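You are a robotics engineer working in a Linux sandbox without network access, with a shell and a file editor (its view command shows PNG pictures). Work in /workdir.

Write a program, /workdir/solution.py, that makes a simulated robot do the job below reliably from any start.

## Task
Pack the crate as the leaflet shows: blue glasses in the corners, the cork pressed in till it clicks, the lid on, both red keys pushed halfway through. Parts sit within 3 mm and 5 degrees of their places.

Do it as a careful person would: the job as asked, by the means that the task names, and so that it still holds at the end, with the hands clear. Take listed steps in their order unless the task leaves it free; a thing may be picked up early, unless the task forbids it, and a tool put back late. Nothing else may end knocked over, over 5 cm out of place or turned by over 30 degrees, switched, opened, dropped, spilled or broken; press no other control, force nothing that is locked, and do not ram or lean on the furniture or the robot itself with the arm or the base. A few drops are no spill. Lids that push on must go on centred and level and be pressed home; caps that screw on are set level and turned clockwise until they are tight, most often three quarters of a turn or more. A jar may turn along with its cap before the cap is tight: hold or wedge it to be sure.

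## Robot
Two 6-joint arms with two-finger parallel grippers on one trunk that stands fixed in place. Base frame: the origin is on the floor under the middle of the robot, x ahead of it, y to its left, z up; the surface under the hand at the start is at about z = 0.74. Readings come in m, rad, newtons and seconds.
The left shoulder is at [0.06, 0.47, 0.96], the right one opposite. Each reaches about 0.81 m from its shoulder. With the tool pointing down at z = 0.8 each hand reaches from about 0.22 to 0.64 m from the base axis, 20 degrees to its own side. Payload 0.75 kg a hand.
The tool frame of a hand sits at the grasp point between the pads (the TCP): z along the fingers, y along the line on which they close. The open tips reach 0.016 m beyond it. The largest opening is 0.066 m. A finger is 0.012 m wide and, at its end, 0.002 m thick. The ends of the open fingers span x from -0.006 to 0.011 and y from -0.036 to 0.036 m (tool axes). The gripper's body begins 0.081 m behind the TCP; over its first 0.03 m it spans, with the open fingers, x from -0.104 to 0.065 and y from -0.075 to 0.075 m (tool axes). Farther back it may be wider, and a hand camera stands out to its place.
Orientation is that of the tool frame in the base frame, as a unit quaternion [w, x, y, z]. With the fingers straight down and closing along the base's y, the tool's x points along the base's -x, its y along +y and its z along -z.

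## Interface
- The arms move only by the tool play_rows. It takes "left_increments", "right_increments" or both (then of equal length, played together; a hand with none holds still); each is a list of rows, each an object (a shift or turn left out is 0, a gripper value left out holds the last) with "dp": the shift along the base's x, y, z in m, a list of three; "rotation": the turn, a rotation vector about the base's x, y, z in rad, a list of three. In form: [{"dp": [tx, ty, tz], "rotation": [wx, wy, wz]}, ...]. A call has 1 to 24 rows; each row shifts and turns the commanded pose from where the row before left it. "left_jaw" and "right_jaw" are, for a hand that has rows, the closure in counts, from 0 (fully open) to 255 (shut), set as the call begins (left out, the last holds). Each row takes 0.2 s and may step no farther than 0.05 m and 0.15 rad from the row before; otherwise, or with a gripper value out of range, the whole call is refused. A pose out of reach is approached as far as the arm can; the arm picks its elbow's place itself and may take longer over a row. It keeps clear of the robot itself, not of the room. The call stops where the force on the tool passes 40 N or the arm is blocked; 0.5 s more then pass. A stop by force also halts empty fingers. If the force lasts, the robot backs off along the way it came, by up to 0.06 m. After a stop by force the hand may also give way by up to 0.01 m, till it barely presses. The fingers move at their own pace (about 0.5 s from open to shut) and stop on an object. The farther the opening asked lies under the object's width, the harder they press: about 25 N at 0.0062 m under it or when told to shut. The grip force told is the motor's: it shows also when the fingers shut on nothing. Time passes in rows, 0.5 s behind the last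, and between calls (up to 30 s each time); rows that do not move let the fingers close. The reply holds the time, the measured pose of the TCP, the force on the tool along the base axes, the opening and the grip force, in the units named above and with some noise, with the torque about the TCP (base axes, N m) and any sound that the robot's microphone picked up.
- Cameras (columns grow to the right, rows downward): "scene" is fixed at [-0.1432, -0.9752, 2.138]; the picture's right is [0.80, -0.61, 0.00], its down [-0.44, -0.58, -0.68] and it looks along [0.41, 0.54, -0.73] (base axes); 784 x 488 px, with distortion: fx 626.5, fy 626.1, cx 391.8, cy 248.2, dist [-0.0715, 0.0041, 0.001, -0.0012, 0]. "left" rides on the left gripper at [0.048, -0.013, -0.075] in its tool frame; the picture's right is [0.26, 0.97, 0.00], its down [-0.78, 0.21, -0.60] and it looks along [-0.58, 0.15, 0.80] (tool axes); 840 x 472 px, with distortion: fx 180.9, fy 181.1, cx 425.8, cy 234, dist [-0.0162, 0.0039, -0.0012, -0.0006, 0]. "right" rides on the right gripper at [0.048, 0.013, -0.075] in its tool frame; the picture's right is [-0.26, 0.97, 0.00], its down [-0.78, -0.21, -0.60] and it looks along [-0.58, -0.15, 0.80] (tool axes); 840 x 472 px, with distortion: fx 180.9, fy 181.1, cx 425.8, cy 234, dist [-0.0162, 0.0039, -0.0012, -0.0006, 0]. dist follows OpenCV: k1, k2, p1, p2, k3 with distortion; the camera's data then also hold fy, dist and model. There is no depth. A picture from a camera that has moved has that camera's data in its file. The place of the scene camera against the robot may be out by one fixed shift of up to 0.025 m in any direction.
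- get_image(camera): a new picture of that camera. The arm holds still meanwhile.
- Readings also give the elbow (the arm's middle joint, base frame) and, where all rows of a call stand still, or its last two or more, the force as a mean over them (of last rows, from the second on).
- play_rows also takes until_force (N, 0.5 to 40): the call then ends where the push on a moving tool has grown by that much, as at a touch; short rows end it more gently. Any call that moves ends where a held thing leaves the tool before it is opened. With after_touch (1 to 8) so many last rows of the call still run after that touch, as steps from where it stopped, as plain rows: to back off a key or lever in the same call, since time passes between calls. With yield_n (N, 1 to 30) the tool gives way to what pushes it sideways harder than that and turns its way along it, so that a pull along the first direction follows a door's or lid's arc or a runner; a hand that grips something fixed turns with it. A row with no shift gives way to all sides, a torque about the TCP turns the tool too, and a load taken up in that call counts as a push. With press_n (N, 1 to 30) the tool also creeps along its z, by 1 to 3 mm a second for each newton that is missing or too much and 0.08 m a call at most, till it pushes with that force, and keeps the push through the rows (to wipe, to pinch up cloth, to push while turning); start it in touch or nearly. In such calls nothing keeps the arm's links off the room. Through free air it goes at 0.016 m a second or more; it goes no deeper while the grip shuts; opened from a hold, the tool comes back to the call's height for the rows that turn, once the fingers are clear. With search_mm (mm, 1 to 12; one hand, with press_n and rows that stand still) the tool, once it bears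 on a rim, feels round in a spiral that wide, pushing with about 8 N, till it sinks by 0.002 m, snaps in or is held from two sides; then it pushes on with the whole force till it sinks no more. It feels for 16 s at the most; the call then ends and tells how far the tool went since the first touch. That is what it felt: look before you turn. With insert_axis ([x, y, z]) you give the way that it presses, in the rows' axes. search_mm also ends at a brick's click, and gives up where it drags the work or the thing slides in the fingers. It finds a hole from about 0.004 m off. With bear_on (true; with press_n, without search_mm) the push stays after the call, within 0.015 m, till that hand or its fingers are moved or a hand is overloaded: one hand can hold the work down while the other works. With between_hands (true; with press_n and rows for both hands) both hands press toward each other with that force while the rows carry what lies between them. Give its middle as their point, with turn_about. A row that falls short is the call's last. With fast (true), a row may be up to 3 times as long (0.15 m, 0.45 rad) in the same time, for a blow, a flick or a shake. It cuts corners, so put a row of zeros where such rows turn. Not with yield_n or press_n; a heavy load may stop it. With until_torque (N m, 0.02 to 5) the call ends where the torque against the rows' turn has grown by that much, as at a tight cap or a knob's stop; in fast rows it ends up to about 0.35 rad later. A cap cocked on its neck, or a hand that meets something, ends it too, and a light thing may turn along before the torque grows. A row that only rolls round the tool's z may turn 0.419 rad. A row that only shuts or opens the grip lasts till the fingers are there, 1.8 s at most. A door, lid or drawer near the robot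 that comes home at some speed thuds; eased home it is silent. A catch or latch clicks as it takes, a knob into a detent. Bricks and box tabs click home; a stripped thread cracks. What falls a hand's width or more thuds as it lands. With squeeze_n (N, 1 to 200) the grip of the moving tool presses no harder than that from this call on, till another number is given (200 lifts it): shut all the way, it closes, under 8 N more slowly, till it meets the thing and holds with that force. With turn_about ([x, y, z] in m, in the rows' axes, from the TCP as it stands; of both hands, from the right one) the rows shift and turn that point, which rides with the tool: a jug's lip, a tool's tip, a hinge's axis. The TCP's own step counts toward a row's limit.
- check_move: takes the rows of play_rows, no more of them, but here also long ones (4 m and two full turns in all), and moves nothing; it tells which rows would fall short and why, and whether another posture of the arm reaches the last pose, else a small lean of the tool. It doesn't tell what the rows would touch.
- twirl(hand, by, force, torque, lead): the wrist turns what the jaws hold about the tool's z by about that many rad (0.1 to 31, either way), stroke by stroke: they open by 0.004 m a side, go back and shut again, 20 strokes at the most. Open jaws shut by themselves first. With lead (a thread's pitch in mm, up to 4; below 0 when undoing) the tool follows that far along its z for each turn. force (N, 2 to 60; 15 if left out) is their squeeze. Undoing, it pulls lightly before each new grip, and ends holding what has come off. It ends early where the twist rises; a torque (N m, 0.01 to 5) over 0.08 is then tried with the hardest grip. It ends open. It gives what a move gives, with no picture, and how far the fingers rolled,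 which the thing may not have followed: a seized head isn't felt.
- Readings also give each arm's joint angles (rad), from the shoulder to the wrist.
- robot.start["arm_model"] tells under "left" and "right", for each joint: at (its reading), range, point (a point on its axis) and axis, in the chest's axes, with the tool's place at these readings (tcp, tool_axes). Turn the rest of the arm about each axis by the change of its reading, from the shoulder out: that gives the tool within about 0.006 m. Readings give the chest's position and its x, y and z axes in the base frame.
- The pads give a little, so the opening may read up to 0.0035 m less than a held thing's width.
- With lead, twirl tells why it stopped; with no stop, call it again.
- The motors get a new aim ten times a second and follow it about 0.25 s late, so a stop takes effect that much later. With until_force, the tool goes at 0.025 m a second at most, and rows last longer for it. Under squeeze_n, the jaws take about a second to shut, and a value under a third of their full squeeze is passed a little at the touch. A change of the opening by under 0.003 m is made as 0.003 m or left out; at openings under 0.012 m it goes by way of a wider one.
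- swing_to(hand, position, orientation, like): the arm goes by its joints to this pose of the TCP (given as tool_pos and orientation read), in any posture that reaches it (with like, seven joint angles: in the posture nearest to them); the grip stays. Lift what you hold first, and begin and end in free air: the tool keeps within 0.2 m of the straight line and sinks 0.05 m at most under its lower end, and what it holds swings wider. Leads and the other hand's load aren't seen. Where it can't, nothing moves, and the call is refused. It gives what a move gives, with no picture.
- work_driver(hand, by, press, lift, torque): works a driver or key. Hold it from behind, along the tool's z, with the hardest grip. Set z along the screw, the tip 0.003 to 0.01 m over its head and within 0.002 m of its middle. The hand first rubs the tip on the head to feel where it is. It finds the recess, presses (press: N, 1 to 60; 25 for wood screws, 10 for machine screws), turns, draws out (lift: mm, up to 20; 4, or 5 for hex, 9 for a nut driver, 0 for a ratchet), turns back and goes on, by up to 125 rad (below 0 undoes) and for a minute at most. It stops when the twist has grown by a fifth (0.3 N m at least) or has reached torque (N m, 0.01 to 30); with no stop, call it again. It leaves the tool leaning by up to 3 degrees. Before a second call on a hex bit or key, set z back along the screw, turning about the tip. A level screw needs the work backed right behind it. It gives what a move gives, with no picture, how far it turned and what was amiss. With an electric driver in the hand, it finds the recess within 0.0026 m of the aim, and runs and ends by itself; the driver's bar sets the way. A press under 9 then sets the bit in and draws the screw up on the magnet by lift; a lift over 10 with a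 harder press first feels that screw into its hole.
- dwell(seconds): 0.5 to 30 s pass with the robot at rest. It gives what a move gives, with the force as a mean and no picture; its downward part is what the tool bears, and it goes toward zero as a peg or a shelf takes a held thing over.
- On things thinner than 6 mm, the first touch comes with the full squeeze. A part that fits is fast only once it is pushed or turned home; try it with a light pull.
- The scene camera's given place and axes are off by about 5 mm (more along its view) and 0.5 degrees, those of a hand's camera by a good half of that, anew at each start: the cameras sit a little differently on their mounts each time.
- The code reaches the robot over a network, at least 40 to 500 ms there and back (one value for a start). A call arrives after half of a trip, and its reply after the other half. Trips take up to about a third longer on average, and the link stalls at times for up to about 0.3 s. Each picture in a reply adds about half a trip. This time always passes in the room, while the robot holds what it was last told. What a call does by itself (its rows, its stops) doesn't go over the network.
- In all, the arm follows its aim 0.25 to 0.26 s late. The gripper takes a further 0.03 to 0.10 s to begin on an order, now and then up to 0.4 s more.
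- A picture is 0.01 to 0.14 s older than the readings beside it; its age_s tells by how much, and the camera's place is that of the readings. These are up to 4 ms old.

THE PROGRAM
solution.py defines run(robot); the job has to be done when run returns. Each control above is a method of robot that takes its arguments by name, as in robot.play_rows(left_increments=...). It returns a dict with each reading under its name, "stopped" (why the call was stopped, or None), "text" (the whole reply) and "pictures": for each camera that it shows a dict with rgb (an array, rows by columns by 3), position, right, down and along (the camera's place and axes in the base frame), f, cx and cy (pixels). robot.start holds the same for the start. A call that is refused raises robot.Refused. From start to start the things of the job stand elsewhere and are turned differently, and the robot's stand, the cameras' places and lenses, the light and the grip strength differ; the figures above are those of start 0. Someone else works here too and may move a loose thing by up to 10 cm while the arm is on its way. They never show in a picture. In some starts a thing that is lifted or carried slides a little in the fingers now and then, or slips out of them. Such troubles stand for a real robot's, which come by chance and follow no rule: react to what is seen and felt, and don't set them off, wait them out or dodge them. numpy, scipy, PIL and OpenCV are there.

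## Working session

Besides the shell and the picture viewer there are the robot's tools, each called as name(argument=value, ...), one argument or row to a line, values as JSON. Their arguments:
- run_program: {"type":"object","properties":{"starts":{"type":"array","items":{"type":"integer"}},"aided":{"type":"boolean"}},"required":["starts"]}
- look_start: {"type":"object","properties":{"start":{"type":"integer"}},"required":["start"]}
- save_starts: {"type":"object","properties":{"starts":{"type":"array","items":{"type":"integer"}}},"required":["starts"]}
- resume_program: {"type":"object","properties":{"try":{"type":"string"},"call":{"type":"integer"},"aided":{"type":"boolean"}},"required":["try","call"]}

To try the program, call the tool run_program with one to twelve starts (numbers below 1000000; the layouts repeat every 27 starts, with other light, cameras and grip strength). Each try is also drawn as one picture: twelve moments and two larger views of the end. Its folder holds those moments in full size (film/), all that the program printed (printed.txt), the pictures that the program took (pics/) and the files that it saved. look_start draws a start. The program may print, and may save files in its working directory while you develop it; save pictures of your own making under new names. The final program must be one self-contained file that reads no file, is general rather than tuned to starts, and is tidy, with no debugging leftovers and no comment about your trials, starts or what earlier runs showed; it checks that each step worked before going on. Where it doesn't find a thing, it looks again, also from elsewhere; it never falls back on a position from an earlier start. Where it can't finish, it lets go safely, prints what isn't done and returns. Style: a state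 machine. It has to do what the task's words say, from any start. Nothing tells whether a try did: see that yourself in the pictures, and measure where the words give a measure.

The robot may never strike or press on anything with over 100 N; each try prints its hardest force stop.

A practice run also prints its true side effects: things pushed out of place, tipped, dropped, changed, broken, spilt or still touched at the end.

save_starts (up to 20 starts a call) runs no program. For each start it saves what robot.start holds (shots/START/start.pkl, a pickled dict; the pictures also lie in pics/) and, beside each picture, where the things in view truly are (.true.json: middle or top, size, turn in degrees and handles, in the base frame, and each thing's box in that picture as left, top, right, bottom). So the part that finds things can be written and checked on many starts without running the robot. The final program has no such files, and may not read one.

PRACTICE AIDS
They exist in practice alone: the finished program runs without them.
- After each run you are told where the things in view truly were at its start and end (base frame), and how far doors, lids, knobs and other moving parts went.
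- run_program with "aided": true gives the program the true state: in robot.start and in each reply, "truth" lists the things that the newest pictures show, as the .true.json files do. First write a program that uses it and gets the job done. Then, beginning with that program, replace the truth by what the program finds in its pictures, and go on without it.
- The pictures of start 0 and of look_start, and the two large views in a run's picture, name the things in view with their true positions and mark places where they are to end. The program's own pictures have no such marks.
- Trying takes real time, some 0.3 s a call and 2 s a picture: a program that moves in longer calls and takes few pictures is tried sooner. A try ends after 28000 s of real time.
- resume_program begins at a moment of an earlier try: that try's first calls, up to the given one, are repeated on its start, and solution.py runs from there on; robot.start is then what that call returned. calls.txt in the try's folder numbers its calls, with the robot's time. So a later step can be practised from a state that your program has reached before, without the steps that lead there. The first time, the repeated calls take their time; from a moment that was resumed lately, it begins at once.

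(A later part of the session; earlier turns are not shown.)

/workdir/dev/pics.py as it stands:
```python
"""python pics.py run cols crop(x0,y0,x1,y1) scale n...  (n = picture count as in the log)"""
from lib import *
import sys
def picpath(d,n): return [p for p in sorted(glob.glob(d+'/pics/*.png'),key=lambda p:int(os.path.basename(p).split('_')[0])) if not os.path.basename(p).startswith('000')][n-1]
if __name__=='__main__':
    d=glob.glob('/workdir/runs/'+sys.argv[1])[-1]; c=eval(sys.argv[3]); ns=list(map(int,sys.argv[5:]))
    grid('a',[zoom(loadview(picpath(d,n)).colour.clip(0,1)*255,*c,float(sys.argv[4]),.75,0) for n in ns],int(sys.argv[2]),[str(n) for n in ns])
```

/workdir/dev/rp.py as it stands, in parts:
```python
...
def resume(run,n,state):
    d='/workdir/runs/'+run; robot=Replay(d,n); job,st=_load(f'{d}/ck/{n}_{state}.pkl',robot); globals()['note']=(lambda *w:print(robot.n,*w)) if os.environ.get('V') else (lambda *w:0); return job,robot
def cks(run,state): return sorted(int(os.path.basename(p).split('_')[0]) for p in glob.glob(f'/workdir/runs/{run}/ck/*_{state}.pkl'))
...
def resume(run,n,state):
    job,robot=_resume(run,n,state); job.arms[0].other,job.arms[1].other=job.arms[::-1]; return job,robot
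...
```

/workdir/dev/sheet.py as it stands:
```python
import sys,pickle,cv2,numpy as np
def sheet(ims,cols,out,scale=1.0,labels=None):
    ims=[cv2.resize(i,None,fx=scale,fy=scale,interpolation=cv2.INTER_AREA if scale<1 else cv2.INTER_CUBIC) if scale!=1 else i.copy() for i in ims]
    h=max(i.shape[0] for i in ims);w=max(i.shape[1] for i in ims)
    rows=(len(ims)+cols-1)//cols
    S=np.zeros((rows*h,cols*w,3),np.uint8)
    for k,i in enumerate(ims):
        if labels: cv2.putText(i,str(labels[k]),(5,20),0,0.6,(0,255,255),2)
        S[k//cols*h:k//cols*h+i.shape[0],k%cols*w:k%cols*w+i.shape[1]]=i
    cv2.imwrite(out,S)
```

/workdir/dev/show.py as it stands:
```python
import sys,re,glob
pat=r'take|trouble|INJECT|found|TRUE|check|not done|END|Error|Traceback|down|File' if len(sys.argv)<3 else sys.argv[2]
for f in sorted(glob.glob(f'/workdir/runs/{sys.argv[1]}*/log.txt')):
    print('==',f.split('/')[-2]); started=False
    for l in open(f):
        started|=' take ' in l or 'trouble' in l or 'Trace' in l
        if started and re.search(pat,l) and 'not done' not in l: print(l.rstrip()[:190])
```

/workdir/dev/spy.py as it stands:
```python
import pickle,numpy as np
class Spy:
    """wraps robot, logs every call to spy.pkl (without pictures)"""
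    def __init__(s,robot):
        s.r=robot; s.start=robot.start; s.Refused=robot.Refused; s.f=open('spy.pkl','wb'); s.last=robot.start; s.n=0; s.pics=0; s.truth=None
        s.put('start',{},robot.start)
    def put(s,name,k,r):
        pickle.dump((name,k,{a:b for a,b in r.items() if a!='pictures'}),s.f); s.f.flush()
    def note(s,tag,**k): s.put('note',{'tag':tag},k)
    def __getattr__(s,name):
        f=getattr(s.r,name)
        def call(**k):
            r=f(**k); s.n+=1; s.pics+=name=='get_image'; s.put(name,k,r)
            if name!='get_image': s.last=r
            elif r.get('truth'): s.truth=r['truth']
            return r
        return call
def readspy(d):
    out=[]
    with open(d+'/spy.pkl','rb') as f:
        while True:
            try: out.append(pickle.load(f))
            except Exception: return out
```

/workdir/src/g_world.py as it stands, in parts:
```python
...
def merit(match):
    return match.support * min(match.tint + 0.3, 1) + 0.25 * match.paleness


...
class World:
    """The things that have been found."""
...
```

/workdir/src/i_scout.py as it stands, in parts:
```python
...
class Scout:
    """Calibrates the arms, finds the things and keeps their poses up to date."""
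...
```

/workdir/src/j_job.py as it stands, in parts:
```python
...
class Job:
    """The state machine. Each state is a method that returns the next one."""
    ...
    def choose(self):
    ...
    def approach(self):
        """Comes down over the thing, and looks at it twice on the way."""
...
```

run_program(
  starts=[190,191,192,193,194,195,197,198,199,202,213],
  aided=true,
)

```text
start 190: the program ran to its end; ended at 1443 s after 705 calls; force stops 0; side effects: none; picture: runs/024_start190/film.png
truly, at the start (base frame, m): plywood crate middle [0.471, 0.06, 0.798], turned -79.0 degrees; crate lid middle [0.709, -0.223, 0.757], turned -80.0 degrees; card divider middle [0.528, 0.31, 0.769], turned -90.0 degrees; card divider middle [0.562, 0.31, 0.769], turned -90.0 degrees; card divider middle [0.596, 0.31, 0.769], turned -90.0 degrees; card divider middle [0.63, 0.31, 0.769], turned -90.0 degrees; green flask middle [0.421, 0.405, 0.774], turned 63.0 degrees; red lid key middle [0.304, 0.257, 0.748], turned 118.0 degrees; red lid key middle [0.384, 0.208, 0.748], turned 166.0 degrees; blue cordial glass middle [0.529, -0.118, 0.779], turned 93.0 degrees; blue cordial glass middle [0.532, -0.184, 0.779], turned 93.0 degrees; blue cordial glass middle [0.536, -0.25, 0.779], turned 93.0 degrees; blue cordial glass middle [0.539, -0.316, 0.779], turned 93.0 degrees; orange cordial glass middle [0.463, -0.121, 0.779], turned 93.0 degrees; orange cordial glass middle [0.466, -0.187, 0.779], turned 93.0 degrees; orange cordial glass middle [0.47, -0.253, 0.779], turned 93.0 degrees
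truly, at the end (base frame, m): plywood crate middle [0.317, -0.002, 0.798], turned -89.0 degrees; crate lid middle [0.317, -0.002, 0.839], turned -89.0 degrees; card divider middle [0.318, -0.029, 0.769], turned 1.0 degrees; red lid key middle [0.315, 0.092, 0.838], turned -88.0 degrees; red lid key middle [0.319, -0.097, 0.838], turned -89.0 degrees; blue cordial glass middle [0.373, -0.056, 0.783], turned -86.0 degrees; striped cloth middle [0.477, -0.515, 0.761], its own corners [[0.583, -0.501, 0.753], [0.55, -0.593, 0.741], [0.472, -0.566, 0.788], [0.414, -0.419, 0.741]], 25% lying open; teal t-shirt middle [0.503, 0.589, 0.772], its own corners (two of the hem, then the upper outer ends) [[0.424, 0.585, 0.741], [0.496, 0.593, 0.741], [0.552, 0.491, 0.741], [0.448, 0.666, 0.741]], the middle of its top edge [0.587, 0.566, 0.745], 20% lying open; divider stand middle [0.531, 0.311, 0.751], turned -90.0 degrees; glass tray middle [0.501, -0.218, 0.746], turned -87.0 degrees

start 191: the program ran to its end; ended at 1104 s after 652 calls; force stops 0; side effects: none; picture: runs/024_start191/film.png
truly, at the start (base frame, m): plywood crate middle [0.484, 0.027, 0.798], turned -95.0 degrees; crate lid middle [0.699, -0.234, 0.757], turned -95.0 degrees; card divider middle [0.527, 0.301, 0.769], turned -97.0 degrees; card divider middle [0.561, 0.297, 0.769], turned -97.0 degrees; card divider middle [0.594, 0.292, 0.769], turned -97.0 degrees; card divider middle [0.628, 0.288, 0.769], turned -97.0 degrees; green flask middle [0.461, 0.414, 0.777], turned 101.0 degrees; red lid key middle [0.291, 0.195, 0.748], turned -38.0 degrees; red lid key middle [0.481, 0.241, 0.756], turned -97.0 degrees; blue cordial glass middle [0.537, -0.142, 0.779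], turned 89.0 degrees; blue cordial glass middle [0.535, -0.208, 0.779], turned 89.0 degrees; blue cordial glass middle [0.534, -0.274, 0.779], turned 89.0 degrees; blue cordial glass middle [0.532, -0.34, 0.779], turned 89.0 degrees; orange cordial glass middle [0.471, -0.141, 0.779], turned 89.0 degrees; orange cordial glass middle [0.469, -0.207, 0.779], turned 89.0 degrees; orange cordial glass middle [0.468, -0.273, 0.779], turned 89.0 degrees
truly, at the end (base frame, m): plywood crate middle [0.317, 0.002, 0.798], turned -90.0 degrees; crate lid middle [0.317, 0.002, 0.839], turned -90.0 degrees; card divider middle [0.316, -0.026, 0.769], turned 0.0 degrees; red lid key middle [0.317, 0.096, 0.838], turned 90.0 degrees; red lid key middle [0.317, -0.093, 0.838], turned -90.0 degrees; striped cloth middle [0.477, -0.515, 0.761], its own corners [[0.583, -0.501, 0.753], [0.55, -0.593, 0.741], [0.472, -0.566, 0.788], [0.414, -0.419, 0.741]], 25% lying open; teal t-shirt middle [0.503, 0.589, 0.772], its own corners (two of the hem, then the upper outer ends) [[0.424, 0.585, 0.741], [0.496, 0.593, 0.741], [0.552, 0.491, 0.741], [0.448, 0.666, 0.741]], the middle of its top edge [0.587, 0.566, 0.745], 20% lying open; divider stand middle [0.535, 0.3, 0.751], turned -97.0 degrees; glass tray middle [0.502, -0.24, 0.746], turned -91.0 degrees

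start 192: the program ran to its end; ended at 1090 s after 645 calls; force stops 0; side effects: none; picture: runs/024_start192/film.png
truly, at the start (base frame, m): plywood crate middle [0.489, 0.025, 0.798], turned -89.0 degrees; crate lid middle [0.735, -0.201, 0.757], turned -111.0 degrees; card divider middle [0.518, 0.294, 0.769], turned -91.0 degrees; card divider middle [0.552, 0.293, 0.769], turned -91.0 degrees; card divider middle [0.586, 0.292, 0.769], turned -91.0 degrees; card divider middle [0.62, 0.291, 0.769], turned -91.0 degrees; green flask middle [0.449, 0.419, 0.774], turned -147.0 degrees; red lid key middle [0.487, 0.278, 0.756], turned -113.0 degrees; red lid key middle [0.637, 0.114, 0.748], turned 107.0 degrees; blue cordial glass middle [0.538, -0.141, 0.779], turned 91.0 degrees; blue cordial glass middle [0.539, -0.207, 0.779], turned 91.0 degrees; blue cordial glass middle [0.54, -0.273, 0.779], turned 91.0 degrees; blue cordial glass middle [0.541, -0.339, 0.779], turned 91.0 degrees; orange cordial glass middle [0.472, -0.142, 0.779], turned 91.0 degrees; orange cordial glass middle [0.473, -0.208, 0.779], turned 91.0 degrees; orange cordial glass middle [0.474, -0.274, 0.779], turned 91.0 degrees
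truly, at the end (base frame, m): plywood crate middle [0.316, -0.004, 0.798], turned -90.0 degrees; crate lid middle [0.316, -0.004, 0.839], turned -90.0 degrees; card divider middle [0.316, -0.031, 0.769], turned 0.0 degrees; red lid key middle [0.316, -0.097, 0.838], turned 90.0 degrees; red lid key middle [0.316, 0.091, 0.838], turned -90.0 degrees; blue cordial glass middle [0.37, -0.058, 0.783], turned -179.0 degrees; striped cloth middle [0.477, -0.515, 0.761], its own corners [[0.583, -0.501, 0.753], [0.55, -0.593, 0.741], [0.472, -0.566, 0.788], [0.414, -0.419, 0.741]], 25% lying open; teal t-shirt middle [0.503, 0.589, 0.772], its own corners (two of the hem, then the upper outer ends) [[0.424, 0.585, 0.741], [0.496, 0.593, 0.741], [0.552, 0.491, 0.741], [0.448, 0.666, 0.741]], the middle of its top edge [0.587, 0.566, 0.745], 20% lying open; divider stand middle [0.526, 0.294, 0.751], turned -92.0 degrees; glass tray middle [0.507, -0.24, 0.746], turned -89.0 degrees

start 193: the program ran to its end; ended at 1150 s after 616 calls; force stops 0; side effects: none; picture: runs/024_start193/film.png
truly, at the start (base frame, m): plywood crate middle [0.462, 0.039, 0.798], turned -87.0 degrees; crate lid middle [0.719, -0.206, 0.757], turned -96.0 degrees; card divider middle [0.527, 0.291, 0.769], turned -98.0 degrees; card divider middle [0.56, 0.286, 0.769], turned -98.0 degrees; card divider middle [0.594, 0.282, 0.769], turned -98.0 degrees; card divider middle [0.628, 0.277, 0.769], turned -98.0 degrees; green flask middle [0.376, 0.331, 0.769], turned -84.0 degrees; red lid key middle [0.435, 0.207, 0.756], turned 83.0 degrees; red lid key middle [0.304, 0.217, 0.748], turned 145.0 degrees; blue cordial glass middle [0.543, -0.122, 0.779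], turned 89.0 degrees; blue cordial glass middle [0.542, -0.188, 0.779], turned 89.0 degrees; blue cordial glass middle [0.54, -0.254, 0.779], turned 89.0 degrees; blue cordial glass middle [0.539, -0.32, 0.779], turned 89.0 degrees; orange cordial glass middle [0.477, -0.121, 0.779], turned 89.0 degrees; orange cordial glass middle [0.476, -0.187, 0.779], turned 89.0 degrees; orange cordial glass middle [0.474, -0.253, 0.779], turned 89.0 degrees
truly, at the end (base frame, m): plywood crate middle [0.311, 0.001, 0.798], turned -90.0 degrees; crate lid middle [0.31, 0.002, 0.839], turned -90.0 degrees; card divider middle [0.311, -0.027, 0.769], turned 0.0 degrees; red lid key middle [0.311, -0.094, 0.838], turned -90.0 degrees; red lid key middle [0.311, 0.096, 0.838], turned 90.0 degrees; blue cordial glass middle [0.365, -0.053, 0.783], turned -91.0 degrees; striped cloth middle [0.477, -0.515, 0.761], its own corners [[0.583, -0.501, 0.753], [0.55, -0.593, 0.741], [0.472, -0.566, 0.788], [0.414, -0.419, 0.741]], 25% lying open; teal t-shirt middle [0.503, 0.589, 0.772], its own corners (two of the hem, then the upper outer ends) [[0.424, 0.585, 0.741], [0.496, 0.593, 0.741], [0.552, 0.491, 0.741], [0.448, 0.666, 0.741]], the middle of its top edge [0.587, 0.566, 0.745], 20% lying open; divider stand middle [0.534, 0.29, 0.751], turned -98.0 degrees; glass tray middle [0.508, -0.221, 0.746], turned -91.0 degrees

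start 194: the program ran to its end; ended at 1165 s after 652 calls; force stops 0; side effects: none; picture: runs/024_start194/film.png
truly, at the start (base frame, m): plywood crate middle [0.491, 0.024, 0.798], turned -87.0 degrees; crate lid middle [0.702, -0.256, 0.757], turned -89.0 degrees; card divider middle [0.528, 0.31, 0.769], turned -90.0 degrees; card divider middle [0.562, 0.31, 0.769], turned -90.0 degrees; card divider middle [0.596, 0.31, 0.769], turned -90.0 degrees; card divider middle [0.63, 0.31, 0.769], turned -90.0 degrees; green flask middle [0.449, 0.356, 0.777], turned 20.0 degrees; red lid key middle [0.372, 0.189, 0.748], turned 104.0 degrees; red lid key middle [0.63, 0.138, 0.748], turned 77.0 degrees; blue cordial glass middle [0.53, -0.153, 0.779], turned 94.0 degrees; blue cordial glass middle [0.535, -0.219, 0.779], turned 94.0 degrees; blue cordial glass middle [0.54, -0.285, 0.779], turned 94.0 degrees; blue cordial glass middle [0.545, -0.351, 0.779], turned 94.0 degrees; orange cordial glass middle [0.465, -0.158, 0.779], turned 94.0 degrees; orange cordial glass middle [0.469, -0.224, 0.779], turned 94.0 degrees; orange cordial glass middle [0.474, -0.29, 0.779], turned 94.0 degrees
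truly, at the end (base frame, m): plywood crate middle [0.312, 0.002, 0.798], turned -90.0 degrees; crate lid middle [0.311, 0.002, 0.839], turned -90.0 degrees; card divider middle [0.311, -0.026, 0.769], turned 0.0 degrees; red lid key middle [0.311, -0.093, 0.838], turned 90.0 degrees; red lid key middle [0.312, 0.096, 0.838], turned 89.0 degrees; blue cordial glass middle [0.366, -0.055, 0.783], turned -101.0 degrees; striped cloth middle [0.477, -0.515, 0.761], its own corners [[0.583, -0.501, 0.753], [0.55, -0.593, 0.741], [0.472, -0.566, 0.788], [0.414, -0.419, 0.741]], 25% lying open; teal t-shirt middle [0.503, 0.589, 0.772], its own corners (two of the hem, then the upper outer ends) [[0.424, 0.585, 0.741], [0.496, 0.593, 0.741], [0.552, 0.491, 0.741], [0.448, 0.666, 0.741]], the middle of its top edge [0.587, 0.566, 0.745], 20% lying open; divider stand middle [0.535, 0.31, 0.751], turned -90.0 degrees; glass tray middle [0.505, -0.255, 0.746], turned -86.0 degrees

start 195: the program ran to its end; ended at 1243 s after 716 calls; force stops 0; side effects: none; picture: runs/024_start195/film.png
truly, at the start (base frame, m): plywood crate middle [0.559, 0.023, 0.798], turned -89.0 degrees; crate lid middle [0.762, -0.274, 0.757], turned -90.0 degrees; card divider middle [0.578, 0.26, 0.769], turned -90.0 degrees; card divider middle [0.612, 0.26, 0.769], turned -90.0 degrees; card divider middle [0.646, 0.26, 0.769], turned -90.0 degrees; card divider middle [0.68, 0.26, 0.769], turned -90.0 degrees; green flask middle [0.393, 0.305, 0.769], turned 68.0 degrees; red lid key middle [0.386, 0.128, 0.748], turned 34.0 degrees; red lid key middle [0.369, 0.231, 0.748], turned 152.0 degrees; blue cordial glass middle [0.588, -0.181, 0.779], turned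 90.0 degrees; blue cordial glass middle [0.588, -0.247, 0.779], turned 90.0 degrees; blue cordial glass middle [0.588, -0.313, 0.779], turned 90.0 degrees; blue cordial glass middle [0.588, -0.379, 0.779], turned 90.0 degrees; orange cordial glass middle [0.522, -0.181, 0.779], turned 90.0 degrees; orange cordial glass middle [0.522, -0.247, 0.779], turned 90.0 degrees; orange cordial glass middle [0.522, -0.313, 0.779], turned 90.0 degrees
truly, at the end (base frame, m): plywood crate middle [0.312, 0.003, 0.798], turned -90.0 degrees; crate lid middle [0.311, 0.003, 0.839], turned -90.0 degrees; card divider middle [0.311, -0.025, 0.769], turned 0.0 degrees; red lid key middle [0.312, 0.096, 0.838], turned -90.0 degrees; red lid key middle [0.313, -0.092, 0.838], turned -90.0 degrees; blue cordial glass middle [0.367, -0.053, 0.783], turned -180.0 degrees; teal t-shirt middle [0.553, 0.539, 0.772], its own corners (two of the hem, then the upper outer ends) [[0.474, 0.535, 0.741], [0.546, 0.543, 0.741], [0.602, 0.441, 0.741], [0.498, 0.616, 0.741]], the middle of its top edge [0.637, 0.516, 0.745], 20% lying open; striped cloth middle [0.527, -0.565, 0.761], its own corners [[0.633, -0.551, 0.753], [0.6, -0.643, 0.741], [0.522, -0.616, 0.788], [0.464, -0.469, 0.741]], 25% lying open; glass tray middle [0.555, -0.28, 0.746], turned -90.0 degrees; divider stand middle [0.59, 0.26, 0.751], turned -90.0 degrees

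start 197: the program ran to its end; ended at 1116 s after 648 calls; force stops 0; side effects: none; picture: runs/024_start197/film.png
truly, at the start (base frame, m): plywood crate middle [0.464, 0.066, 0.798], turned -92.0 degrees; crate lid middle [0.714, -0.23, 0.757], turned -79.0 degrees; card divider middle [0.532, 0.297, 0.769], turned -92.0 degrees; card divider middle [0.566, 0.296, 0.769], turned -92.0 degrees; card divider middle [0.6, 0.296, 0.769], turned -92.0 degrees; card divider middle [0.634, 0.295, 0.769], turned -92.0 degrees; green flask middle [0.423, 0.391, 0.773], turned 162.0 degrees; red lid key middle [0.361, 0.302, 0.748], turned 149.0 degrees; red lid key middle [0.392, 0.212, 0.748], turned 141.0 degrees; blue cordial glass middle [0.537, -0.132, 0.779], turned 84.0 degrees; blue cordial glass middle [0.531, -0.197, 0.779], turned 84.0 degrees; blue cordial glass middle [0.524, -0.263, 0.779], turned 84.0 degrees; blue cordial glass middle [0.517, -0.329, 0.779], turned 84.0 degrees; orange cordial glass middle [0.472, -0.125, 0.779], turned 84.0 degrees; orange cordial glass middle [0.465, -0.191, 0.779], turned 84.0 degrees; orange cordial glass middle [0.458, -0.256, 0.779], turned 84.0 degrees
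truly, at the end (base frame, m): plywood crate middle [0.314, 0.002, 0.798], turned -89.0 degrees; crate lid middle [0.313, 0.003, 0.839], turned -89.0 degrees; red lid key middle [0.316, -0.092, 0.838], turned -89.0 degrees; red lid key middle [0.312, 0.096, 0.838], turned 91.0 degrees; striped cloth middle [0.477, -0.515, 0.761], its own corners [[0.583, -0.501, 0.753], [0.55, -0.593, 0.741], [0.472, -0.566, 0.788], [0.414, -0.419, 0.741]], 25% lying open; teal t-shirt middle [0.503, 0.589, 0.772], its own corners (two of the hem, then the upper outer ends) [[0.424, 0.585, 0.741], [0.496, 0.593, 0.741], [0.552, 0.491, 0.741], [0.448, 0.666, 0.741]], the middle of its top edge [0.587, 0.566, 0.745], 20% lying open; divider stand middle [0.542, 0.297, 0.751], turned -92.0 degrees; glass tray middle [0.494, -0.227, 0.746], turned -96.0 degrees

start 198: the program ran to its end; ended at 1508 s after 736 calls; force stops 0; side effects: none; picture: runs/024_start198/film.png
truly, at the start (base frame, m): plywood crate middle [0.494, 0.046, 0.798], turned -91.0 degrees; crate lid middle [0.723, -0.243, 0.757], turned -81.0 degrees; card divider middle [0.528, 0.31, 0.769], turned -90.0 degrees; card divider middle [0.562, 0.31, 0.769], turned -90.0 degrees; card divider middle [0.596, 0.31, 0.769], turned -90.0 degrees; card divider middle [0.63, 0.31, 0.769], turned -90.0 degrees; green flask middle [0.288, 0.342, 0.769], turned -144.0 degrees; red lid key middle [0.513, 0.187, 0.753], turned -44.0 degrees; red lid key middle [0.35, 0.186, 0.748], turned 57.0 degrees; blue cordial glass middle [0.548, -0.117, 0.779], turned 87.0 degrees; blue cordial glass middle [0.544, -0.183, 0.779], turned 87.0 degrees; blue cordial glass middle [0.54, -0.249, 0.779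], turned 87.0 degrees; blue cordial glass middle [0.536, -0.315, 0.779], turned 87.0 degrees; orange cordial glass middle [0.482, -0.113, 0.779], turned 87.0 degrees; orange cordial glass middle [0.478, -0.179, 0.779], turned 87.0 degrees; orange cordial glass middle [0.474, -0.245, 0.779], turned 87.0 degrees
truly, at the end (base frame, m): plywood crate middle [0.312, 0.002, 0.798], turned -90.0 degrees; crate lid middle [0.312, 0.003, 0.839], turned -90.0 degrees; card divider middle [0.312, -0.026, 0.769], turned 0.0 degrees; red lid key middle [0.311, 0.097, 0.838], turned 90.0 degrees; red lid key middle [0.313, -0.093, 0.838], turned 90.0 degrees; striped cloth middle [0.477, -0.515, 0.761], its own corners [[0.583, -0.501, 0.753], [0.55, -0.593, 0.741], [0.472, -0.566, 0.788], [0.414, -0.419, 0.741]], 25% lying open; teal t-shirt middle [0.503, 0.589, 0.772], its own corners (two of the hem, then the upper outer ends) [[0.424, 0.585, 0.741], [0.496, 0.593, 0.741], [0.552, 0.491, 0.741], [0.448, 0.666, 0.741]], the middle of its top edge [0.587, 0.566, 0.745], 20% lying open; divider stand middle [0.54, 0.31, 0.751], turned -90.0 degrees; glass tray middle [0.509, -0.214, 0.746], turned -93.0 degrees

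start 199: the program ran to its end; ended at 1457 s after 719 calls; force stops 0; side effects: none; picture: runs/024_start199/film.png
truly, at the start (base frame, m): plywood crate middle [0.516, -0.056, 0.798], turned -87.0 degrees; crate lid middle [0.762, -0.308, 0.757], turned -93.0 degrees; card divider middle [0.561, 0.202, 0.769], turned -89.0 degrees; card divider middle [0.595, 0.203, 0.769], turned -89.0 degrees; card divider middle [0.629, 0.204, 0.769], turned -89.0 degrees; card divider middle [0.663, 0.205, 0.769], turned -89.0 degrees; green flask middle [0.468, 0.29, 0.777], turned -169.0 degrees; red lid key middle [0.591, 0.073, 0.746], turned 151.0 degrees; red lid key middle [0.649, 0.361, 0.748], turned 12.0 degrees; blue cordial glass middle [0.588, -0.231, 0.779], turned 90.0 degrees; blue cordial glass middle [0.588, -0.297, 0.779], turned 90.0 degrees; blue cordial glass middle [0.588, -0.363, 0.779], turned 90.0 degrees; blue cordial glass middle [0.588, -0.429, 0.779], turned 90.0 degrees; orange cordial glass middle [0.522, -0.231, 0.779], turned 90.0 degrees; orange cordial glass middle [0.522, -0.297, 0.779], turned 90.0 degrees; orange cordial glass middle [0.522, -0.363, 0.779], turned 90.0 degrees
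truly, at the end (base frame, m): plywood crate middle [0.315, 0.003, 0.798], turned -90.0 degrees; crate lid middle [0.315, 0.002, 0.839], turned -90.0 degrees; card divider middle [0.315, -0.025, 0.769], turned 0.0 degrees; red lid key middle [0.315, 0.097, 0.838], turned 90.0 degrees; red lid key middle [0.316, -0.092, 0.838], turned -90.0 degrees; blue cordial glass middle [0.37, -0.052, 0.783], turned 180.0 degrees; teal t-shirt middle [0.553, 0.49, 0.772], its own corners (two of the hem, then the upper outer ends) [[0.474, 0.485, 0.741], [0.546, 0.493, 0.741], [0.602, 0.391, 0.741], [0.498, 0.566, 0.741]], the middle of its top edge [0.637, 0.467, 0.745], 20% lying open; striped cloth middle [0.527, -0.615, 0.761], its own corners [[0.633, -0.601, 0.753], [0.6, -0.693, 0.741], [0.522, -0.666, 0.788], [0.464, -0.519, 0.741]], 25% lying open; glass tray middle [0.555, -0.33, 0.746], turned -90.0 degrees; divider stand middle [0.571, 0.207, 0.751], turned -89.0 degrees

start 202: the program ran to its end; ended at 1414 s after 732 calls; force stops 0; side effects: none; picture: runs/024_start202/film.png
truly, at the start (base frame, m): plywood crate middle [0.54, 0.0, 0.798], turned -90.0 degrees; crate lid middle [0.746, -0.294, 0.757], turned -91.0 degrees; card divider middle [0.571, 0.259, 0.769], turned -91.0 degrees; card divider middle [0.605, 0.258, 0.769], turned -91.0 degrees; card divider middle [0.639, 0.258, 0.769], turned -91.0 degrees; card divider middle [0.673, 0.257, 0.769], turned -91.0 degrees; green flask middle [0.487, 0.39, 0.773], turned 133.0 degrees; red lid key middle [0.663, 0.083, 0.748], turned 72.0 degrees; red lid key middle [0.378, 0.118, 0.748], turned 110.0 degrees; blue cordial glass middle [0.585, -0.175, 0.779], turned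 90.0 degrees; blue cordial glass middle [0.586, -0.241, 0.779], turned 90.0 degrees; blue cordial glass middle [0.586, -0.307, 0.779], turned 90.0 degrees; blue cordial glass middle [0.587, -0.373, 0.779], turned 90.0 degrees; orange cordial glass middle [0.519, -0.175, 0.779], turned 90.0 degrees; orange cordial glass middle [0.52, -0.241, 0.779], turned 90.0 degrees; orange cordial glass middle [0.52, -0.307, 0.779], turned 90.0 degrees
truly, at the end (base frame, m): plywood crate middle [0.314, 0.0, 0.798], turned -90.0 degrees; crate lid middle [0.314, 0.0, 0.839], turned -90.0 degrees; card divider middle [0.314, -0.028, 0.769], turned 0.0 degrees; red lid key middle [0.314, 0.095, 0.838], turned 91.0 degrees; red lid key middle [0.315, -0.096, 0.838], turned 90.0 degrees; blue cordial glass middle [0.369, -0.054, 0.783], turned -179.0 degrees; teal t-shirt middle [0.553, 0.539, 0.772], its own corners (two of the hem, then the upper outer ends) [[0.474, 0.535, 0.741], [0.546, 0.543, 0.741], [0.602, 0.441, 0.741], [0.498, 0.616, 0.741]], the middle of its top edge [0.637, 0.516, 0.745], 20% lying open; striped cloth middle [0.527, -0.565, 0.761], its own corners [[0.633, -0.551, 0.753], [0.6, -0.643, 0.741], [0.522, -0.616, 0.788], [0.464, -0.469, 0.741]], 25% lying open; glass tray middle [0.553, -0.274, 0.746], turned -90.0 degrees; divider stand middle [0.585, 0.259, 0.751], turned -92.0 degrees

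start 213: the program ran to its end; ended at 1331 s after 739 calls; force stops 0; side effects: none; picture: runs/024_start213/film.png
truly, at the start (base frame, m): plywood crate middle [0.552, 0.015, 0.798], turned -86.0 degrees; crate lid middle [0.762, -0.294, 0.757], turned -90.0 degrees; card divider middle [0.578, 0.26, 0.769], turned -90.0 degrees; card divider middle [0.612, 0.26, 0.769], turned -90.0 degrees; card divider middle [0.646, 0.26, 0.769], turned -90.0 degrees; card divider middle [0.68, 0.26, 0.769], turned -90.0 degrees; green flask middle [0.509, 0.385, 0.774], turned -167.0 degrees; red lid key middle [0.431, -0.011, 0.748], turned -98.0 degrees; red lid key middle [0.316, 0.117, 0.748], turned -149.0 degrees; blue cordial glass middle [0.594, -0.183, 0.779], turned 90.0 degrees; blue cordial glass middle [0.594, -0.249, 0.779], turned 90.0 degrees; blue cordial glass middle [0.595, -0.315, 0.779], turned 90.0 degrees; blue cordial glass middle [0.595, -0.381, 0.779], turned 90.0 degrees; orange cordial glass middle [0.528, -0.183, 0.779], turned 90.0 degrees; orange cordial glass middle [0.528, -0.249, 0.779], turned 90.0 degrees; orange cordial glass middle [0.529, -0.315, 0.779], turned 90.0 degrees
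truly, at the end (base frame, m): plywood crate middle [0.314, 0.003, 0.798], turned -90.0 degrees; crate lid middle [0.313, 0.003, 0.839], turned -90.0 degrees; red lid key middle [0.314, -0.09, 0.838], turned -90.0 degrees; red lid key middle [0.314, 0.098, 0.838], turned -90.0 degrees; teal t-shirt middle [0.553, 0.539, 0.772], its own corners (two of the hem, then the upper outer ends) [[0.474, 0.535, 0.741], [0.546, 0.543, 0.741], [0.602, 0.441, 0.741], [0.498, 0.616, 0.741]], the middle of its top edge [0.637, 0.516, 0.745], 20% lying open; striped cloth middle [0.527, -0.565, 0.761], its own corners [[0.633, -0.551, 0.753], [0.6, -0.643, 0.741], [0.522, -0.616, 0.788], [0.464, -0.469, 0.741]], 25% lying open; glass tray middle [0.562, -0.282, 0.746], turned -90.0 degrees; divider stand middle [0.588, 0.26, 0.751], turned -90.0 degrees
```

```bash
cd /workdir; python dev/show.py 024 'trouble|END|Error|Traceback|not done|take rack' | cut -c1-170; cd dev; python st.py 024; cat st.py
```

```text
== 024_start190
 251  74  539 trouble: the left arm was stopped: stopped in row 6 (left hand): the held thing left the tool; the commanded pose is now the measured one
 705 181 1443 END cpu 106.418032031 MB 318
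== 024_start191
 652 163 1104 END cpu 84.210181795 MB 316
== 024_start192
 645 164 1090 END cpu 84.874991948 MB 316
== 024_start193
 616 161 1149 END cpu 81.6839158 MB 319
== 024_start194
 652 163 1165 END cpu 85.118541548 MB 314
== 024_start195
 165  47  321 take rack left 0.0 [593.6 259.6 750.3] lean 10 stretch 0.559 to [573.1 267.5 738.9]
 217  60  406 take rack left 1.6 [575.3 265.7 750.9] lean 1 stretch 0.552 to [561.7 290.8 739.5]
 236  63  442 take rack left 3.9 [561.0 290.6 751.3] lean 0 stretch 0.531 to [540.3 298.0 740.0]
 698 171 1207 take rack left 0.0 [540.7 297.9 750.5] lean 11 stretch 0.496 to [593.0 259.1 739.2]
 716 174 1243 END cpu 88.860427272 MB 319
== 024_start197
 648 161 1116 END cpu 82.533698645 MB 317
== 024_start198
 419 110  874 trouble: the blue glass is not where it was
 736 185 1508 END cpu 90.779378487 MB 318
== 024_start199
 175  54  391 take rack left 0.0 [572.8 201.6 750.4] lean 10 stretch 0.552 to [553.3 211.8 739.0]
 194  57  431 take rack left 0.0 [553.5 210.6 751.3] lean 0 stretch 0.548 to [534.0 220.8 740.0]
 407 105  829 trouble: the blue glass is not where it was
 701 174 1416 take rack left 0.0 [532.2 222.3 750.0] lean 10 stretch 0.505 to [571.6 203.2 738.6]
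 719 177 1457 END cpu 107.026488394 MB 325
== 024_start202
 206  57  441 take rack left 2.8 [585.1 255.6 752.7] lean 0 stretch 0.554 to [557.8 246.8 741.3]
 225  60  482 take rack left 3.4 [558.0 246.9 751.3] lean 0 stretch 0.534 to [537.9 255.9 740.0]
 713 170 1373 take rack left 0.0 [538.1 256.9 752.3] lean 1 stretch 0.509 to [588.4 255.7 740.9]
 732 173 1414 END cpu 85.2751709 MB 317
== 024_start213
 187  50  382 take rack left 2.5 [593.7 254.2 751.1] lean 10 stretch 0.55 to [566.4 245.4 739.7]
 242  63  476 take rack left 2.0 [568.0 246.6 750.8] lean 0 stretch 0.542 to [540.5 238.6 739.5]
 309  77  597 trouble: the flask is not where it was
 720 175 1293 take rack left 0.0 [538.6 239.3 749.1] lean 10 stretch 0.503 to [591.1 253.8 737.8]
 739 178 1331 END cpu 87.689000446 MB 316
start190 15 redo 2 worst 1.6 []
start191 15 redo 2 worst 2.2 [('orange', array([-2., -1.]))]
start192 15 redo 2 worst 1.5 []
start193 15 redo 2 worst 1.4 []
start194 15 redo 2 worst 2.2 [('blue c', array([-1., -2.]))]
start195 15 redo 2 worst 1.5 []
start197 15 redo 2 worst 2.2 [('green ', array([-1.,  2.]))]
start198 15 redo 4 worst 1.4 []
start199 15 redo 2 worst 2.2 [('orange', array([ 1., -2.]))]
start202 15 redo 2 worst 1.8 []
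start213 15 redo 2 worst 1.5 []
card divider 44 rms 0.74 max 1.6
green flask 11 rms 1.17 max 2.2
blue cordial glass 44 rms 1.14 max 2.2
orange cordial glass 33 rms 1.03 max 2.2
crate lid 11 rms 0.95 max 1.4
red lid key 22 rms 0.96 max 1.8
import sys,glob,re,numpy as np,collections
np.set_printoptions(precision=1,suppress=True,linewidth=200)
R=collections.defaultdict(list)
for d in sorted(glob.glob(f'/workdir/runs/{sys.argv[1]}_*')):
    last={}; redo=0
    for l in open(d+'/log.txt'):
        m=re.search(r'TRUE (.*?) \[([^\]]*)\] yaw (\S+) tilt (\S+)',l)
        if m:
            p=np.array(m[2].split(),float); n=m[1]
            g=np.array([27.5,27.5]) if 'divider' in n else np.array([55,94.5]) if 'key' in n else np.array([55,55])
            k=np.round(p[:2]/g); e=p[:2]-k*g; key=(n,*k); redo+=key in last; last[key]=e
    for k,e in last.items(): R[k[0]].append(np.hypot(*e))
    print(d[-8:],len(last),'redo',redo,'worst %.1f'%max(np.hypot(*e) for e in last.values()),[(k[0][:6],e) for k,e in last.items() if np.hypot(*e)>2.2])
for k,v in R.items(): print(k,len(v),'rms %.2f max %.1f'%(np.sqrt(np.mean(np.square(v))),max(v)))
```

```bash
cd /workdir/runs; grep -v "compare\|sight\|track\|watcher\|brink\|probe\|check0\|seated" 024_start190/log.txt | awk '$1>=235 && $1<=330' | cut -c1-170; echo; grep -v "compare\|sight\|watcher\|brink\|probe\|check0\|seated\|shut" 024_start198/log.txt | awk '$1>=410 && $1<=500' | cut -c1-170
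```

```text
 236  72  504   check divider with its slots down True [0.1 -0.3 0.0 0.1 0.2 -0.2]
 236  72  504   TRUE card divider [-0.5 28.0 64.0] yaw -90.0 tilt 180 crate [-1.7 -0.6 -0.2]
 236  72  504 take flask left 2.1 [421.6 401.5 774.3] lean 11 stretch 0.356 to [315.3 -2.6 747.5]
 249  74  534   shut [0.3 0.6 0.5 0.2 0.0 0.0] opening 23.5 [-3.0 0.4 5.9]
 251  74  539 trouble: the left arm was stopped: stopped in row 6 (left hand): the held thing left the tool; the commanded pose is now the measured one
 258  76  554 found key 0.81 1.0 [317.5 201.0 748.9] 1 False
 275  84  596 found flask 0.68 0.83 [282.3 280.0 769.9] 0 False
 275  84  596 take flask left 2.0 [282.3 280.0 769.9] lean 20 stretch 0.347 to [314.8 -3.8 747.7]
 285  86  629   shut [-0.0 1.0 0.7 -0.0 0.4 0.2] opening 23.7 [0.4 -1.0 5.6]
 316  94  678   check flask True [0.1 0.6 0.4 -0.0 -0.1 -0.0]
 316  94  678   TRUE card divider [-27.0 -0.5 29.0] yaw 0.0 tilt 0 crate [-2.1 -1.8 -0.2]
 316  94  678 take cork left 1.2 [520.3 439.5 750.7] lean 1 stretch 0.466 to [314.9 -3.8 796.7]

 413 108  861   check blue glass True [-0.0 0.3 0.4 -0.1 0.4 0.0]
 413 108  861   TRUE blue cordial glass [55.0 56.0 43.0] yaw 57.0 tilt 0 crate [2.8 -2.4 0.2]
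 413 108  861 take blue glass right 1.2 [545.3 -185.3 779.0] lean 10 stretch 0.559 to [259.7 54.5 747.5]
 417 109  871   track blue glass 0.72 0.58 tint 0.73 98 [-0.0 0.4 -0.7 0.4 0.1 0.0]
 419 110  874   track blue glass 0.41 0.34 tint 0.69 246 [0.0 -0.1 -0.1 -0.0 -0.0 0.0]
 419 110  874 trouble: the blue glass is not where it was
 427 112  890   track lid 0.79 tint 0.97 345 [0.0 -0.0 -0.9 0.4 -0.1 0.1]
 427 112  890   track blue glass 0.29 0.32 tint 0.64 140 [-5.5 21.8 68.0 -0.0 -179.7 -0.2]
 427 112  890   track blue glass 0.7 0.57 tint 0.77 143 [-0.7 -0.2 -0.8 -0.4 0.5 0.0]
 427 112  890   track blue glass 0.62 0.57 tint 0.95 89 [-0.5 -1.1 -2.2 -0.1 0.5 -0.0]
 427 112  890   track orange glass 0.7 0.39 tint 0.83 153 [0.1 1.2 1.0 0.8 -0.3 0.0]
 427 112  890   track orange glass 0.65 0.41 tint 0.56 112 [1.0 0.2 0.4 -0.1 -1.0 -0.0]
 427 112  890   track orange glass 0.7 0.37 tint 0.65 68 [0.1 0.8 -0.3 0.6 -0.4 0.0]
 427 112  890   track orange glass 0.62 0.44 tint 0.92 84 [-0.6 0.8 -0.6 0.6 0.3 0.0]
 427 112  890 found blue glass 0.75 0.73 [531.4 -158.8 778.3] 0 False
 427 112  890 take blue glass right 1.2 [531.4 -158.8 778.3] lean 10 stretch 0.543 to [259.7 54.5 747.5]
 431 113  900   track blue glass 0.73 0.56 tint 0.72 98 [-0.3 0.4 -0.4 0.3 0.4 -0.0]
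 433 114  903   track blue glass 0.74 0.46 tint 0.71 257 [-0.2 -0.0 0.8 0.0 0.2 -0.0]
 451 117  937   check blue glass True [0.2 0.1 0.6 0.0 0.1 -0.0]
 451 117  937   TRUE blue cordial glass [-55.0 54.0 43.0] yaw 43.0 tilt 0 crate [2.7 -2.4 0.2]
 451 117  937 take blue glass right 1.1 [541.0 -251.5 778.2] lean 10 stretch 0.525 to [369.9 -55.2 747.5]
 455 118  946   track blue glass 0.73 0.54 tint 0.76 100 [0.2 -0.0 -0.6 0.4 0.2 -0.0]
 457 119  950   track blue glass 0.74 0.5 tint 0.76 251 [0.0 0.5 0.7 0.3 0.0 -0.0]
 481 122  996   check blue glass True [-0.6 -0.5 -0.3 0.0 -0.2 -0.0]
 481 122  996   TRUE blue cordial glass [55.0 -55.0 43.0] yaw -3.0 tilt 0 crate [2.8 -2.0 0.2]
 481 122  996 take blue glass right 1.2 [537.4 -318.6 776.7] lean 10 stretch 0.493 to [260.0 -55.2 747.5]
 486 123 1009   track blue glass 0.75 0.56 tint 0.74 100 [-0.1 2.3 1.3 0.8 0.2 -0.0]
 488 124 1012   track blue glass 0.74 0.5 tint 0.76 267 [0.3 0.2 0.6 0.2 -0.1 -0.0]
```

```bash
cd /workdir/runs; for d in 019_* 02[0134]_*; do grep -B3 "trouble: .*\(not where it was$\|missed\)" $d/log.txt | grep -v "compare\|TRUE\|check" | cut -c1-110 | sed "s/^/${d:4} /" | grep -v " --$"; done | head -90
```

```text
start66  955 258 2072   watcher True [165.6 -156.8 889.5] [0.5 -0.4 -0.8]
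start66  960 262 2076 trouble: the crate is not where it was
start67  312  83  584 take flask left 0.1 [490.3 389.0 775.1] lean 14 stretch 0.423 to [315.8 -2.8 747.5]
start67  317  84  598   track flask 0.34 0.22 tint 0.66 94 [-14.5 2.5 0.1] [-1.9 -4.2 0.0]
start67  317  84  598 trouble: the flask is not where it was
start67  630 149 1091 take orange glass right 1.2 [521.4 -241.4 780.0] lean 10 stretch 0.493 to [369.9 -4.7 747.5]
start67  635 150 1100   track orange glass 0.04 0.06 tint 0.0 124 [-6.9 -3.1 -0.7] [0.0 -0.0 0.0]
start67  635 150 1100 trouble: the orange glass is not where it was
start78  300  76  572 take flask left 0.0 [512.0 381.4 775.9] lean 15 stretch 0.453 to [315.8 -0.9 747.5]
start78  307  77  590   track flask 0.31 0.27 tint 0.23 98 [-4.4 -3.6 0.4] [-8.3 -0.1 -0.0]
start78  307  77  590 trouble: the flask is not where it was
start84  412 107  747 take blue glass right 1.1 [543.8 -269.2 778.2] lean 10 stretch 0.495 to [370.2 -53.3 747.5]
start84  416 108  756   track blue glass 0.75 0.47 tint 0.76 100 [-0.3 0.2 0.2] [-0.2 0.7 -0.0]
start84  418 109  758   track blue glass 0.36 0.26 tint 0.38 306 [-0.1 -0.0 0.6] [0.0 -0.0 0.0]
start84  418 109  758 trouble: the blue glass is not where it was
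start88   39  17   88 take key left 2.5 [327.4 82.4 747.4] lean 4 stretch 0.48 to [330.0 200.0 748.0]
start88   42  18  119   track key 0.82 0.66 tint 1.0 44 [1.0 -1.0 0.5] [-3.2 2.7 -0.9]
start88   44  19  122   track key 0.34 0.28 tint 0.5 121 [0.2 -0.4 0.6] [-2.3 0.4 0.1]
start88   44  19  122 trouble: the key is not where it was
start88  411 119  867   track cork 0.72 tint 0.86 41 [-1.5 -3.6 -2.8] [1.7 0.2 0.0]
start88  413 120  869   track cork 0.65 tint 0.85 83 [-0.2 0.2 -1.2] [1.0 0.4 0.0]
start88  420 120  879   shut [0.7 0.8 0.3 0.5 0.3 0.1] opening 19.1 [0.8 -0.9 0.3]
start88  421 120  881 trouble: the fingers missed the cork
start123  353  92  676 take blue glass right 1.1 [541.2 -279.9 779.3] lean 10 stretch 0.508 to [370.2 -56.2 747.5]
start123  358  93  689   track blue glass 0.65 0.49 tint 0.79 100 [-0.5 1.7 -1.0] [0.6 0.0 -0.0]
start123  360  94  692   track blue glass 0.29 0.23 tint 0.39 258 [-0.1 0.1 -0.0] [0.2 0.0 -0.0]
start123  360  94  692 trouble: the blue glass is not where it was
start130  349  92  633 take blue glass right 1.2 [528.5 -287.0 779.4] lean 10 stretch 0.491 to [372.4 -51.9 747.5]
start130  354  93  646   track blue glass 0.71 0.53 tint 0.77 100 [0.9 0.7 -1.2] [0.7 -0.4 0.0]
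start130  356  94  648   track blue glass 0.41 0.36 tint 0.69 264 [0.1 0.3 0.4] [0.2 -0.2 -0.0]
start130  356  94  648 trouble: the blue glass is not where it was
start133  353  92  716 take blue glass right 1.8 [536.5 -80.7 777.9] lean 20 stretch 0.553 to [366.4 64.5 747.5]
start133  359  93  733   track blue glass 0.24 0.32 tint 0.78 76 [-7.9 -10.7 65.7] [-0.0 179.9 -0.5]
start133  359  93  733 trouble: the blue glass is not where it was
start161  517 124  987 take lid right 3.8 [709.6 -197.7 755.9] lean 40 stretch 0.581 to [314.9 3.2 821.0]
start161  522 125 1007   track lid 0.75 tint 0.99 148 [0.4 1.7 2.1] [0.3 0.1 0.2]
start161  524 126 1010   track lid 0.37 tint 0.77 363 [-0.8 0.0 0.1] [-0.1 -0.4 0.3]
start161  524 126 1010 trouble: the lid is not where it was
start186  300  76  534 take flask left 0.0 [513.1 379.9 774.8] lean 15 stretch 0.455 to [317.1 1.9 747.5]
start186  306  77  550   track flask 0.17 0.29 tint 0.31 47 [-2.7 15.7 55.1 0.5 -172.9 44.5]
start186  306  77  550 trouble: the flask is not where it was
start187  291  82  593 take blue glass right 1.8 [536.3 -80.5 779.1] lean 20 stretch 0.567 to [369.6 64.9 747.5]
start187  296  83  608   track blue glass 0.39 0.3 tint 0.04 100 [3.4 0.2 -2.3 -0.3 -0.2 0.0]
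start187  296  83  608 trouble: the blue glass is not where it was
start187  431 110  856 take orange glass right 1.5 [471.1 -285.6 775.2] lean 9 stretch 0.451 to [371.2 9.6 747.5]
start187  435 111  866   track orange glass 0.29 0.35 tint 0.62 80 [1.9 -15.3 69.0 0.0 -180.0 1.7]
start187  435 111  866 trouble: the orange glass is not where it was
start198  413 108  861 take blue glass right 1.2 [545.3 -185.3 779.0] lean 10 stretch 0.559 to [259.7 54.5 747.5]
start198  417 109  871   track blue glass 0.72 0.58 tint 0.73 98 [-0.0 0.4 -0.7 0.4 0.1 0.0]
start198  419 110  874   track blue glass 0.41 0.34 tint 0.69 246 [0.0 -0.1 -0.1 -0.0 -0.0 0.0]
start198  419 110  874 trouble: the blue glass is not where it was
start199  401 103  816 take blue glass right 1.2 [587.7 -431.5 778.4] lean 10 stretch 0.503 to [260.1 -53.5 747.5]
start199  405 104  826   track blue glass 0.74 0.45 tint 0.76 100 [-1.0 0.8 -0.5 -0.3 0.3 0.0]
start199  407 105  829   track blue glass 0.39 0.24 tint 0.38 280 [-0.0 -0.0 0.4 -0.1 0.1 0.0]
start199  407 105  829 trouble: the blue glass is not where it was
start213  302  76  579 take flask left 0.0 [513.4 380.2 774.4] lean 16 stretch 0.457 to [314.7 -1.1 747.5]
start213  309  77  597   track flask 0.28 0.5 tint 0.41 44 [-9.8 17.6 53.7 1.4 169.7 -50.1]
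start213  309  77  597 trouble: the flask is not where it was
```

```bash
cd /workdir/dev; sed -n 1,12p lib.py | cut -c1-220; cat > q4.py <<'E'
import sys
from rp import *
import rp
G=Job.run.__globals__
_refit=G['refit']; last=[]
def refit2(*a,**k):
    f=_refit(*a,**k); last.append((f,[s[0] for s in a[0]])); return f
G['refit']=refit2
_match=World.match; M={}
def match2(s,*a,**k):
    last.clear(); m=_match(s,*a,**k)
    if last: f,vs=last[-1]; M[id(m)]=(m,{id(v):(sp,t.count) for v,sp,t in zip(vs,f.supports,f.traces)})
    return m
World.match=match2
_track=Scout.track
def track2(s,thing,views,doubt=1.0):
    M.clear(); r=_track(s,thing,views,doubt)
    if len(views)==2 and M:
        m,per=max(M.values(),key=lambda e:merit(e[0]))
        print(run[-8:],n,(thing.parent if thing.tight else thing).kind.name.replace(' ','_'),r,'%.2f'%m.support,*['%.2f %d'%per.get(id(v),(-1,0)) for v in views],flush=True)
    return r
Scout.track=track2
runs=sorted(os.path.basename(d) for d in glob.glob('/workdir/runs/02[34]_*'))[int(sys.argv[1])::2]
for run in runs:
    for n in cks(run,'choose'):
        try:
            job,robot=resume(run,n,'choose'); G['note']=lambda *w:0; job.drawn=getattr(job,'drawn',np.zeros(3))
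            if job.choose()==job.approach: job.approach()
        except (Trouble,StopIteration) as e: pass
E
export OMP_NUM_THREADS=1 OPENBLAS_NUM_THREADS=1; (timeout 560 python q4.py 0 > /tmp/q4a.txt 2>&1 & timeout 560 python q4.py 1 > /tmp/q4b.txt 2>&1; wait); cat /tmp/q4[ab].txt | wc -l; grep -v "^start" /tmp/q4[ab].txt | head; cat /tmp/q4[ab].txt | grep False; cat /tmp/q4[ab].txt | grep True | sort -k3,3 -k8,8n | awk '{c[$3]++; if(c[$3]<=3) print} END{for(k in c) print k,c[k]}'
```

```text
import glob
for _f in sorted(glob.glob('/workdir/src/*.py')): exec(compile(open(_f).read(),_f,'exec'),globals())
import pickle,json,os,time
U=np.repeat([MM,DEG],3); note=print
View.pixels=lambda s,p:s.project(apply(inverse(s.pose),p))
Thing.astray=False; World.lost={}
from util import zoom,save,lastrun
from sheet import sheet
def loadview(path):
    path=path[:-4] if path.endswith('.png') else path
    d=json.load(open(path+'.json')); d['rgb']=cv2.imread(path+'.png')[:,:,::-1].copy(); return View(d)
def overlay(view,parts,s=3,crop=None,gamma=.7,pad=20,maxw=None):
435
start198 413 blue_glass False 0.41 0.73 98 0.20 148
start199 401 blue_glass False 0.39 0.73 111 0.17 169
start181 333 blue_glass True 0.61 0.68 100 0.55 151
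start181 360 blue_glass True 0.63 0.69 100 0.59 159
start185 307 blue_glass True 0.62 0.66 112 0.59 170
start196 309 cork True 0.71 0.71 56 0.70 52
start196 335 cork True 0.73 0.76 40 0.71 42
start197 264 cork True 0.74 0.74 40 0.74 42
start183 295 corked_flask True 0.77 0.78 86 0.76 108
start189 347 corked_flask True 0.79 0.80 81 0.78 98
start189 292 corked_flask True 0.80 0.81 84 0.80 106
start199 38 crate True 0.61 0.66 404 0.55 366
start193 39 crate True 0.68 0.66 409 0.70 348
start188 39 crate True 0.71 0.70 374 0.72 341
start195 284 flask True 0.63 0.67 94 0.60 127
start193 209 flask True 0.65 0.69 96 0.61 125
start188 220 flask True 0.64 0.66 94 0.63 118
start186 680 key True 0.71 0.81 45 0.63 83
start196 39 key True 0.66 0.74 42 0.63 74
start192 576 key True 0.69 0.69 48 0.69 86
start181 547 lid True 0.69 0.77 144 0.64 262
start186 602 lid True 0.70 0.76 125 0.67 265
start196 597 lid True 0.68 0.70 182 0.67 235
start181 514 orange_glass True 0.59 0.63 98 0.56 153
start213 542 orange_glass True 0.61 0.63 100 0.60 148
start186 570 orange_glass True 0.64 0.67 100 0.61 153
start195 252 rack True 0.61 0.57 540 0.64 742
start196 111 rack True 0.66 0.67 641 0.64 727
start196 149 rack True 0.67 0.71 619 0.64 723
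key 63
flask 24
lid 22
corked_flask 4
cork 23
crate 22
orange_glass 88
rack 99
blue_glass 88
```

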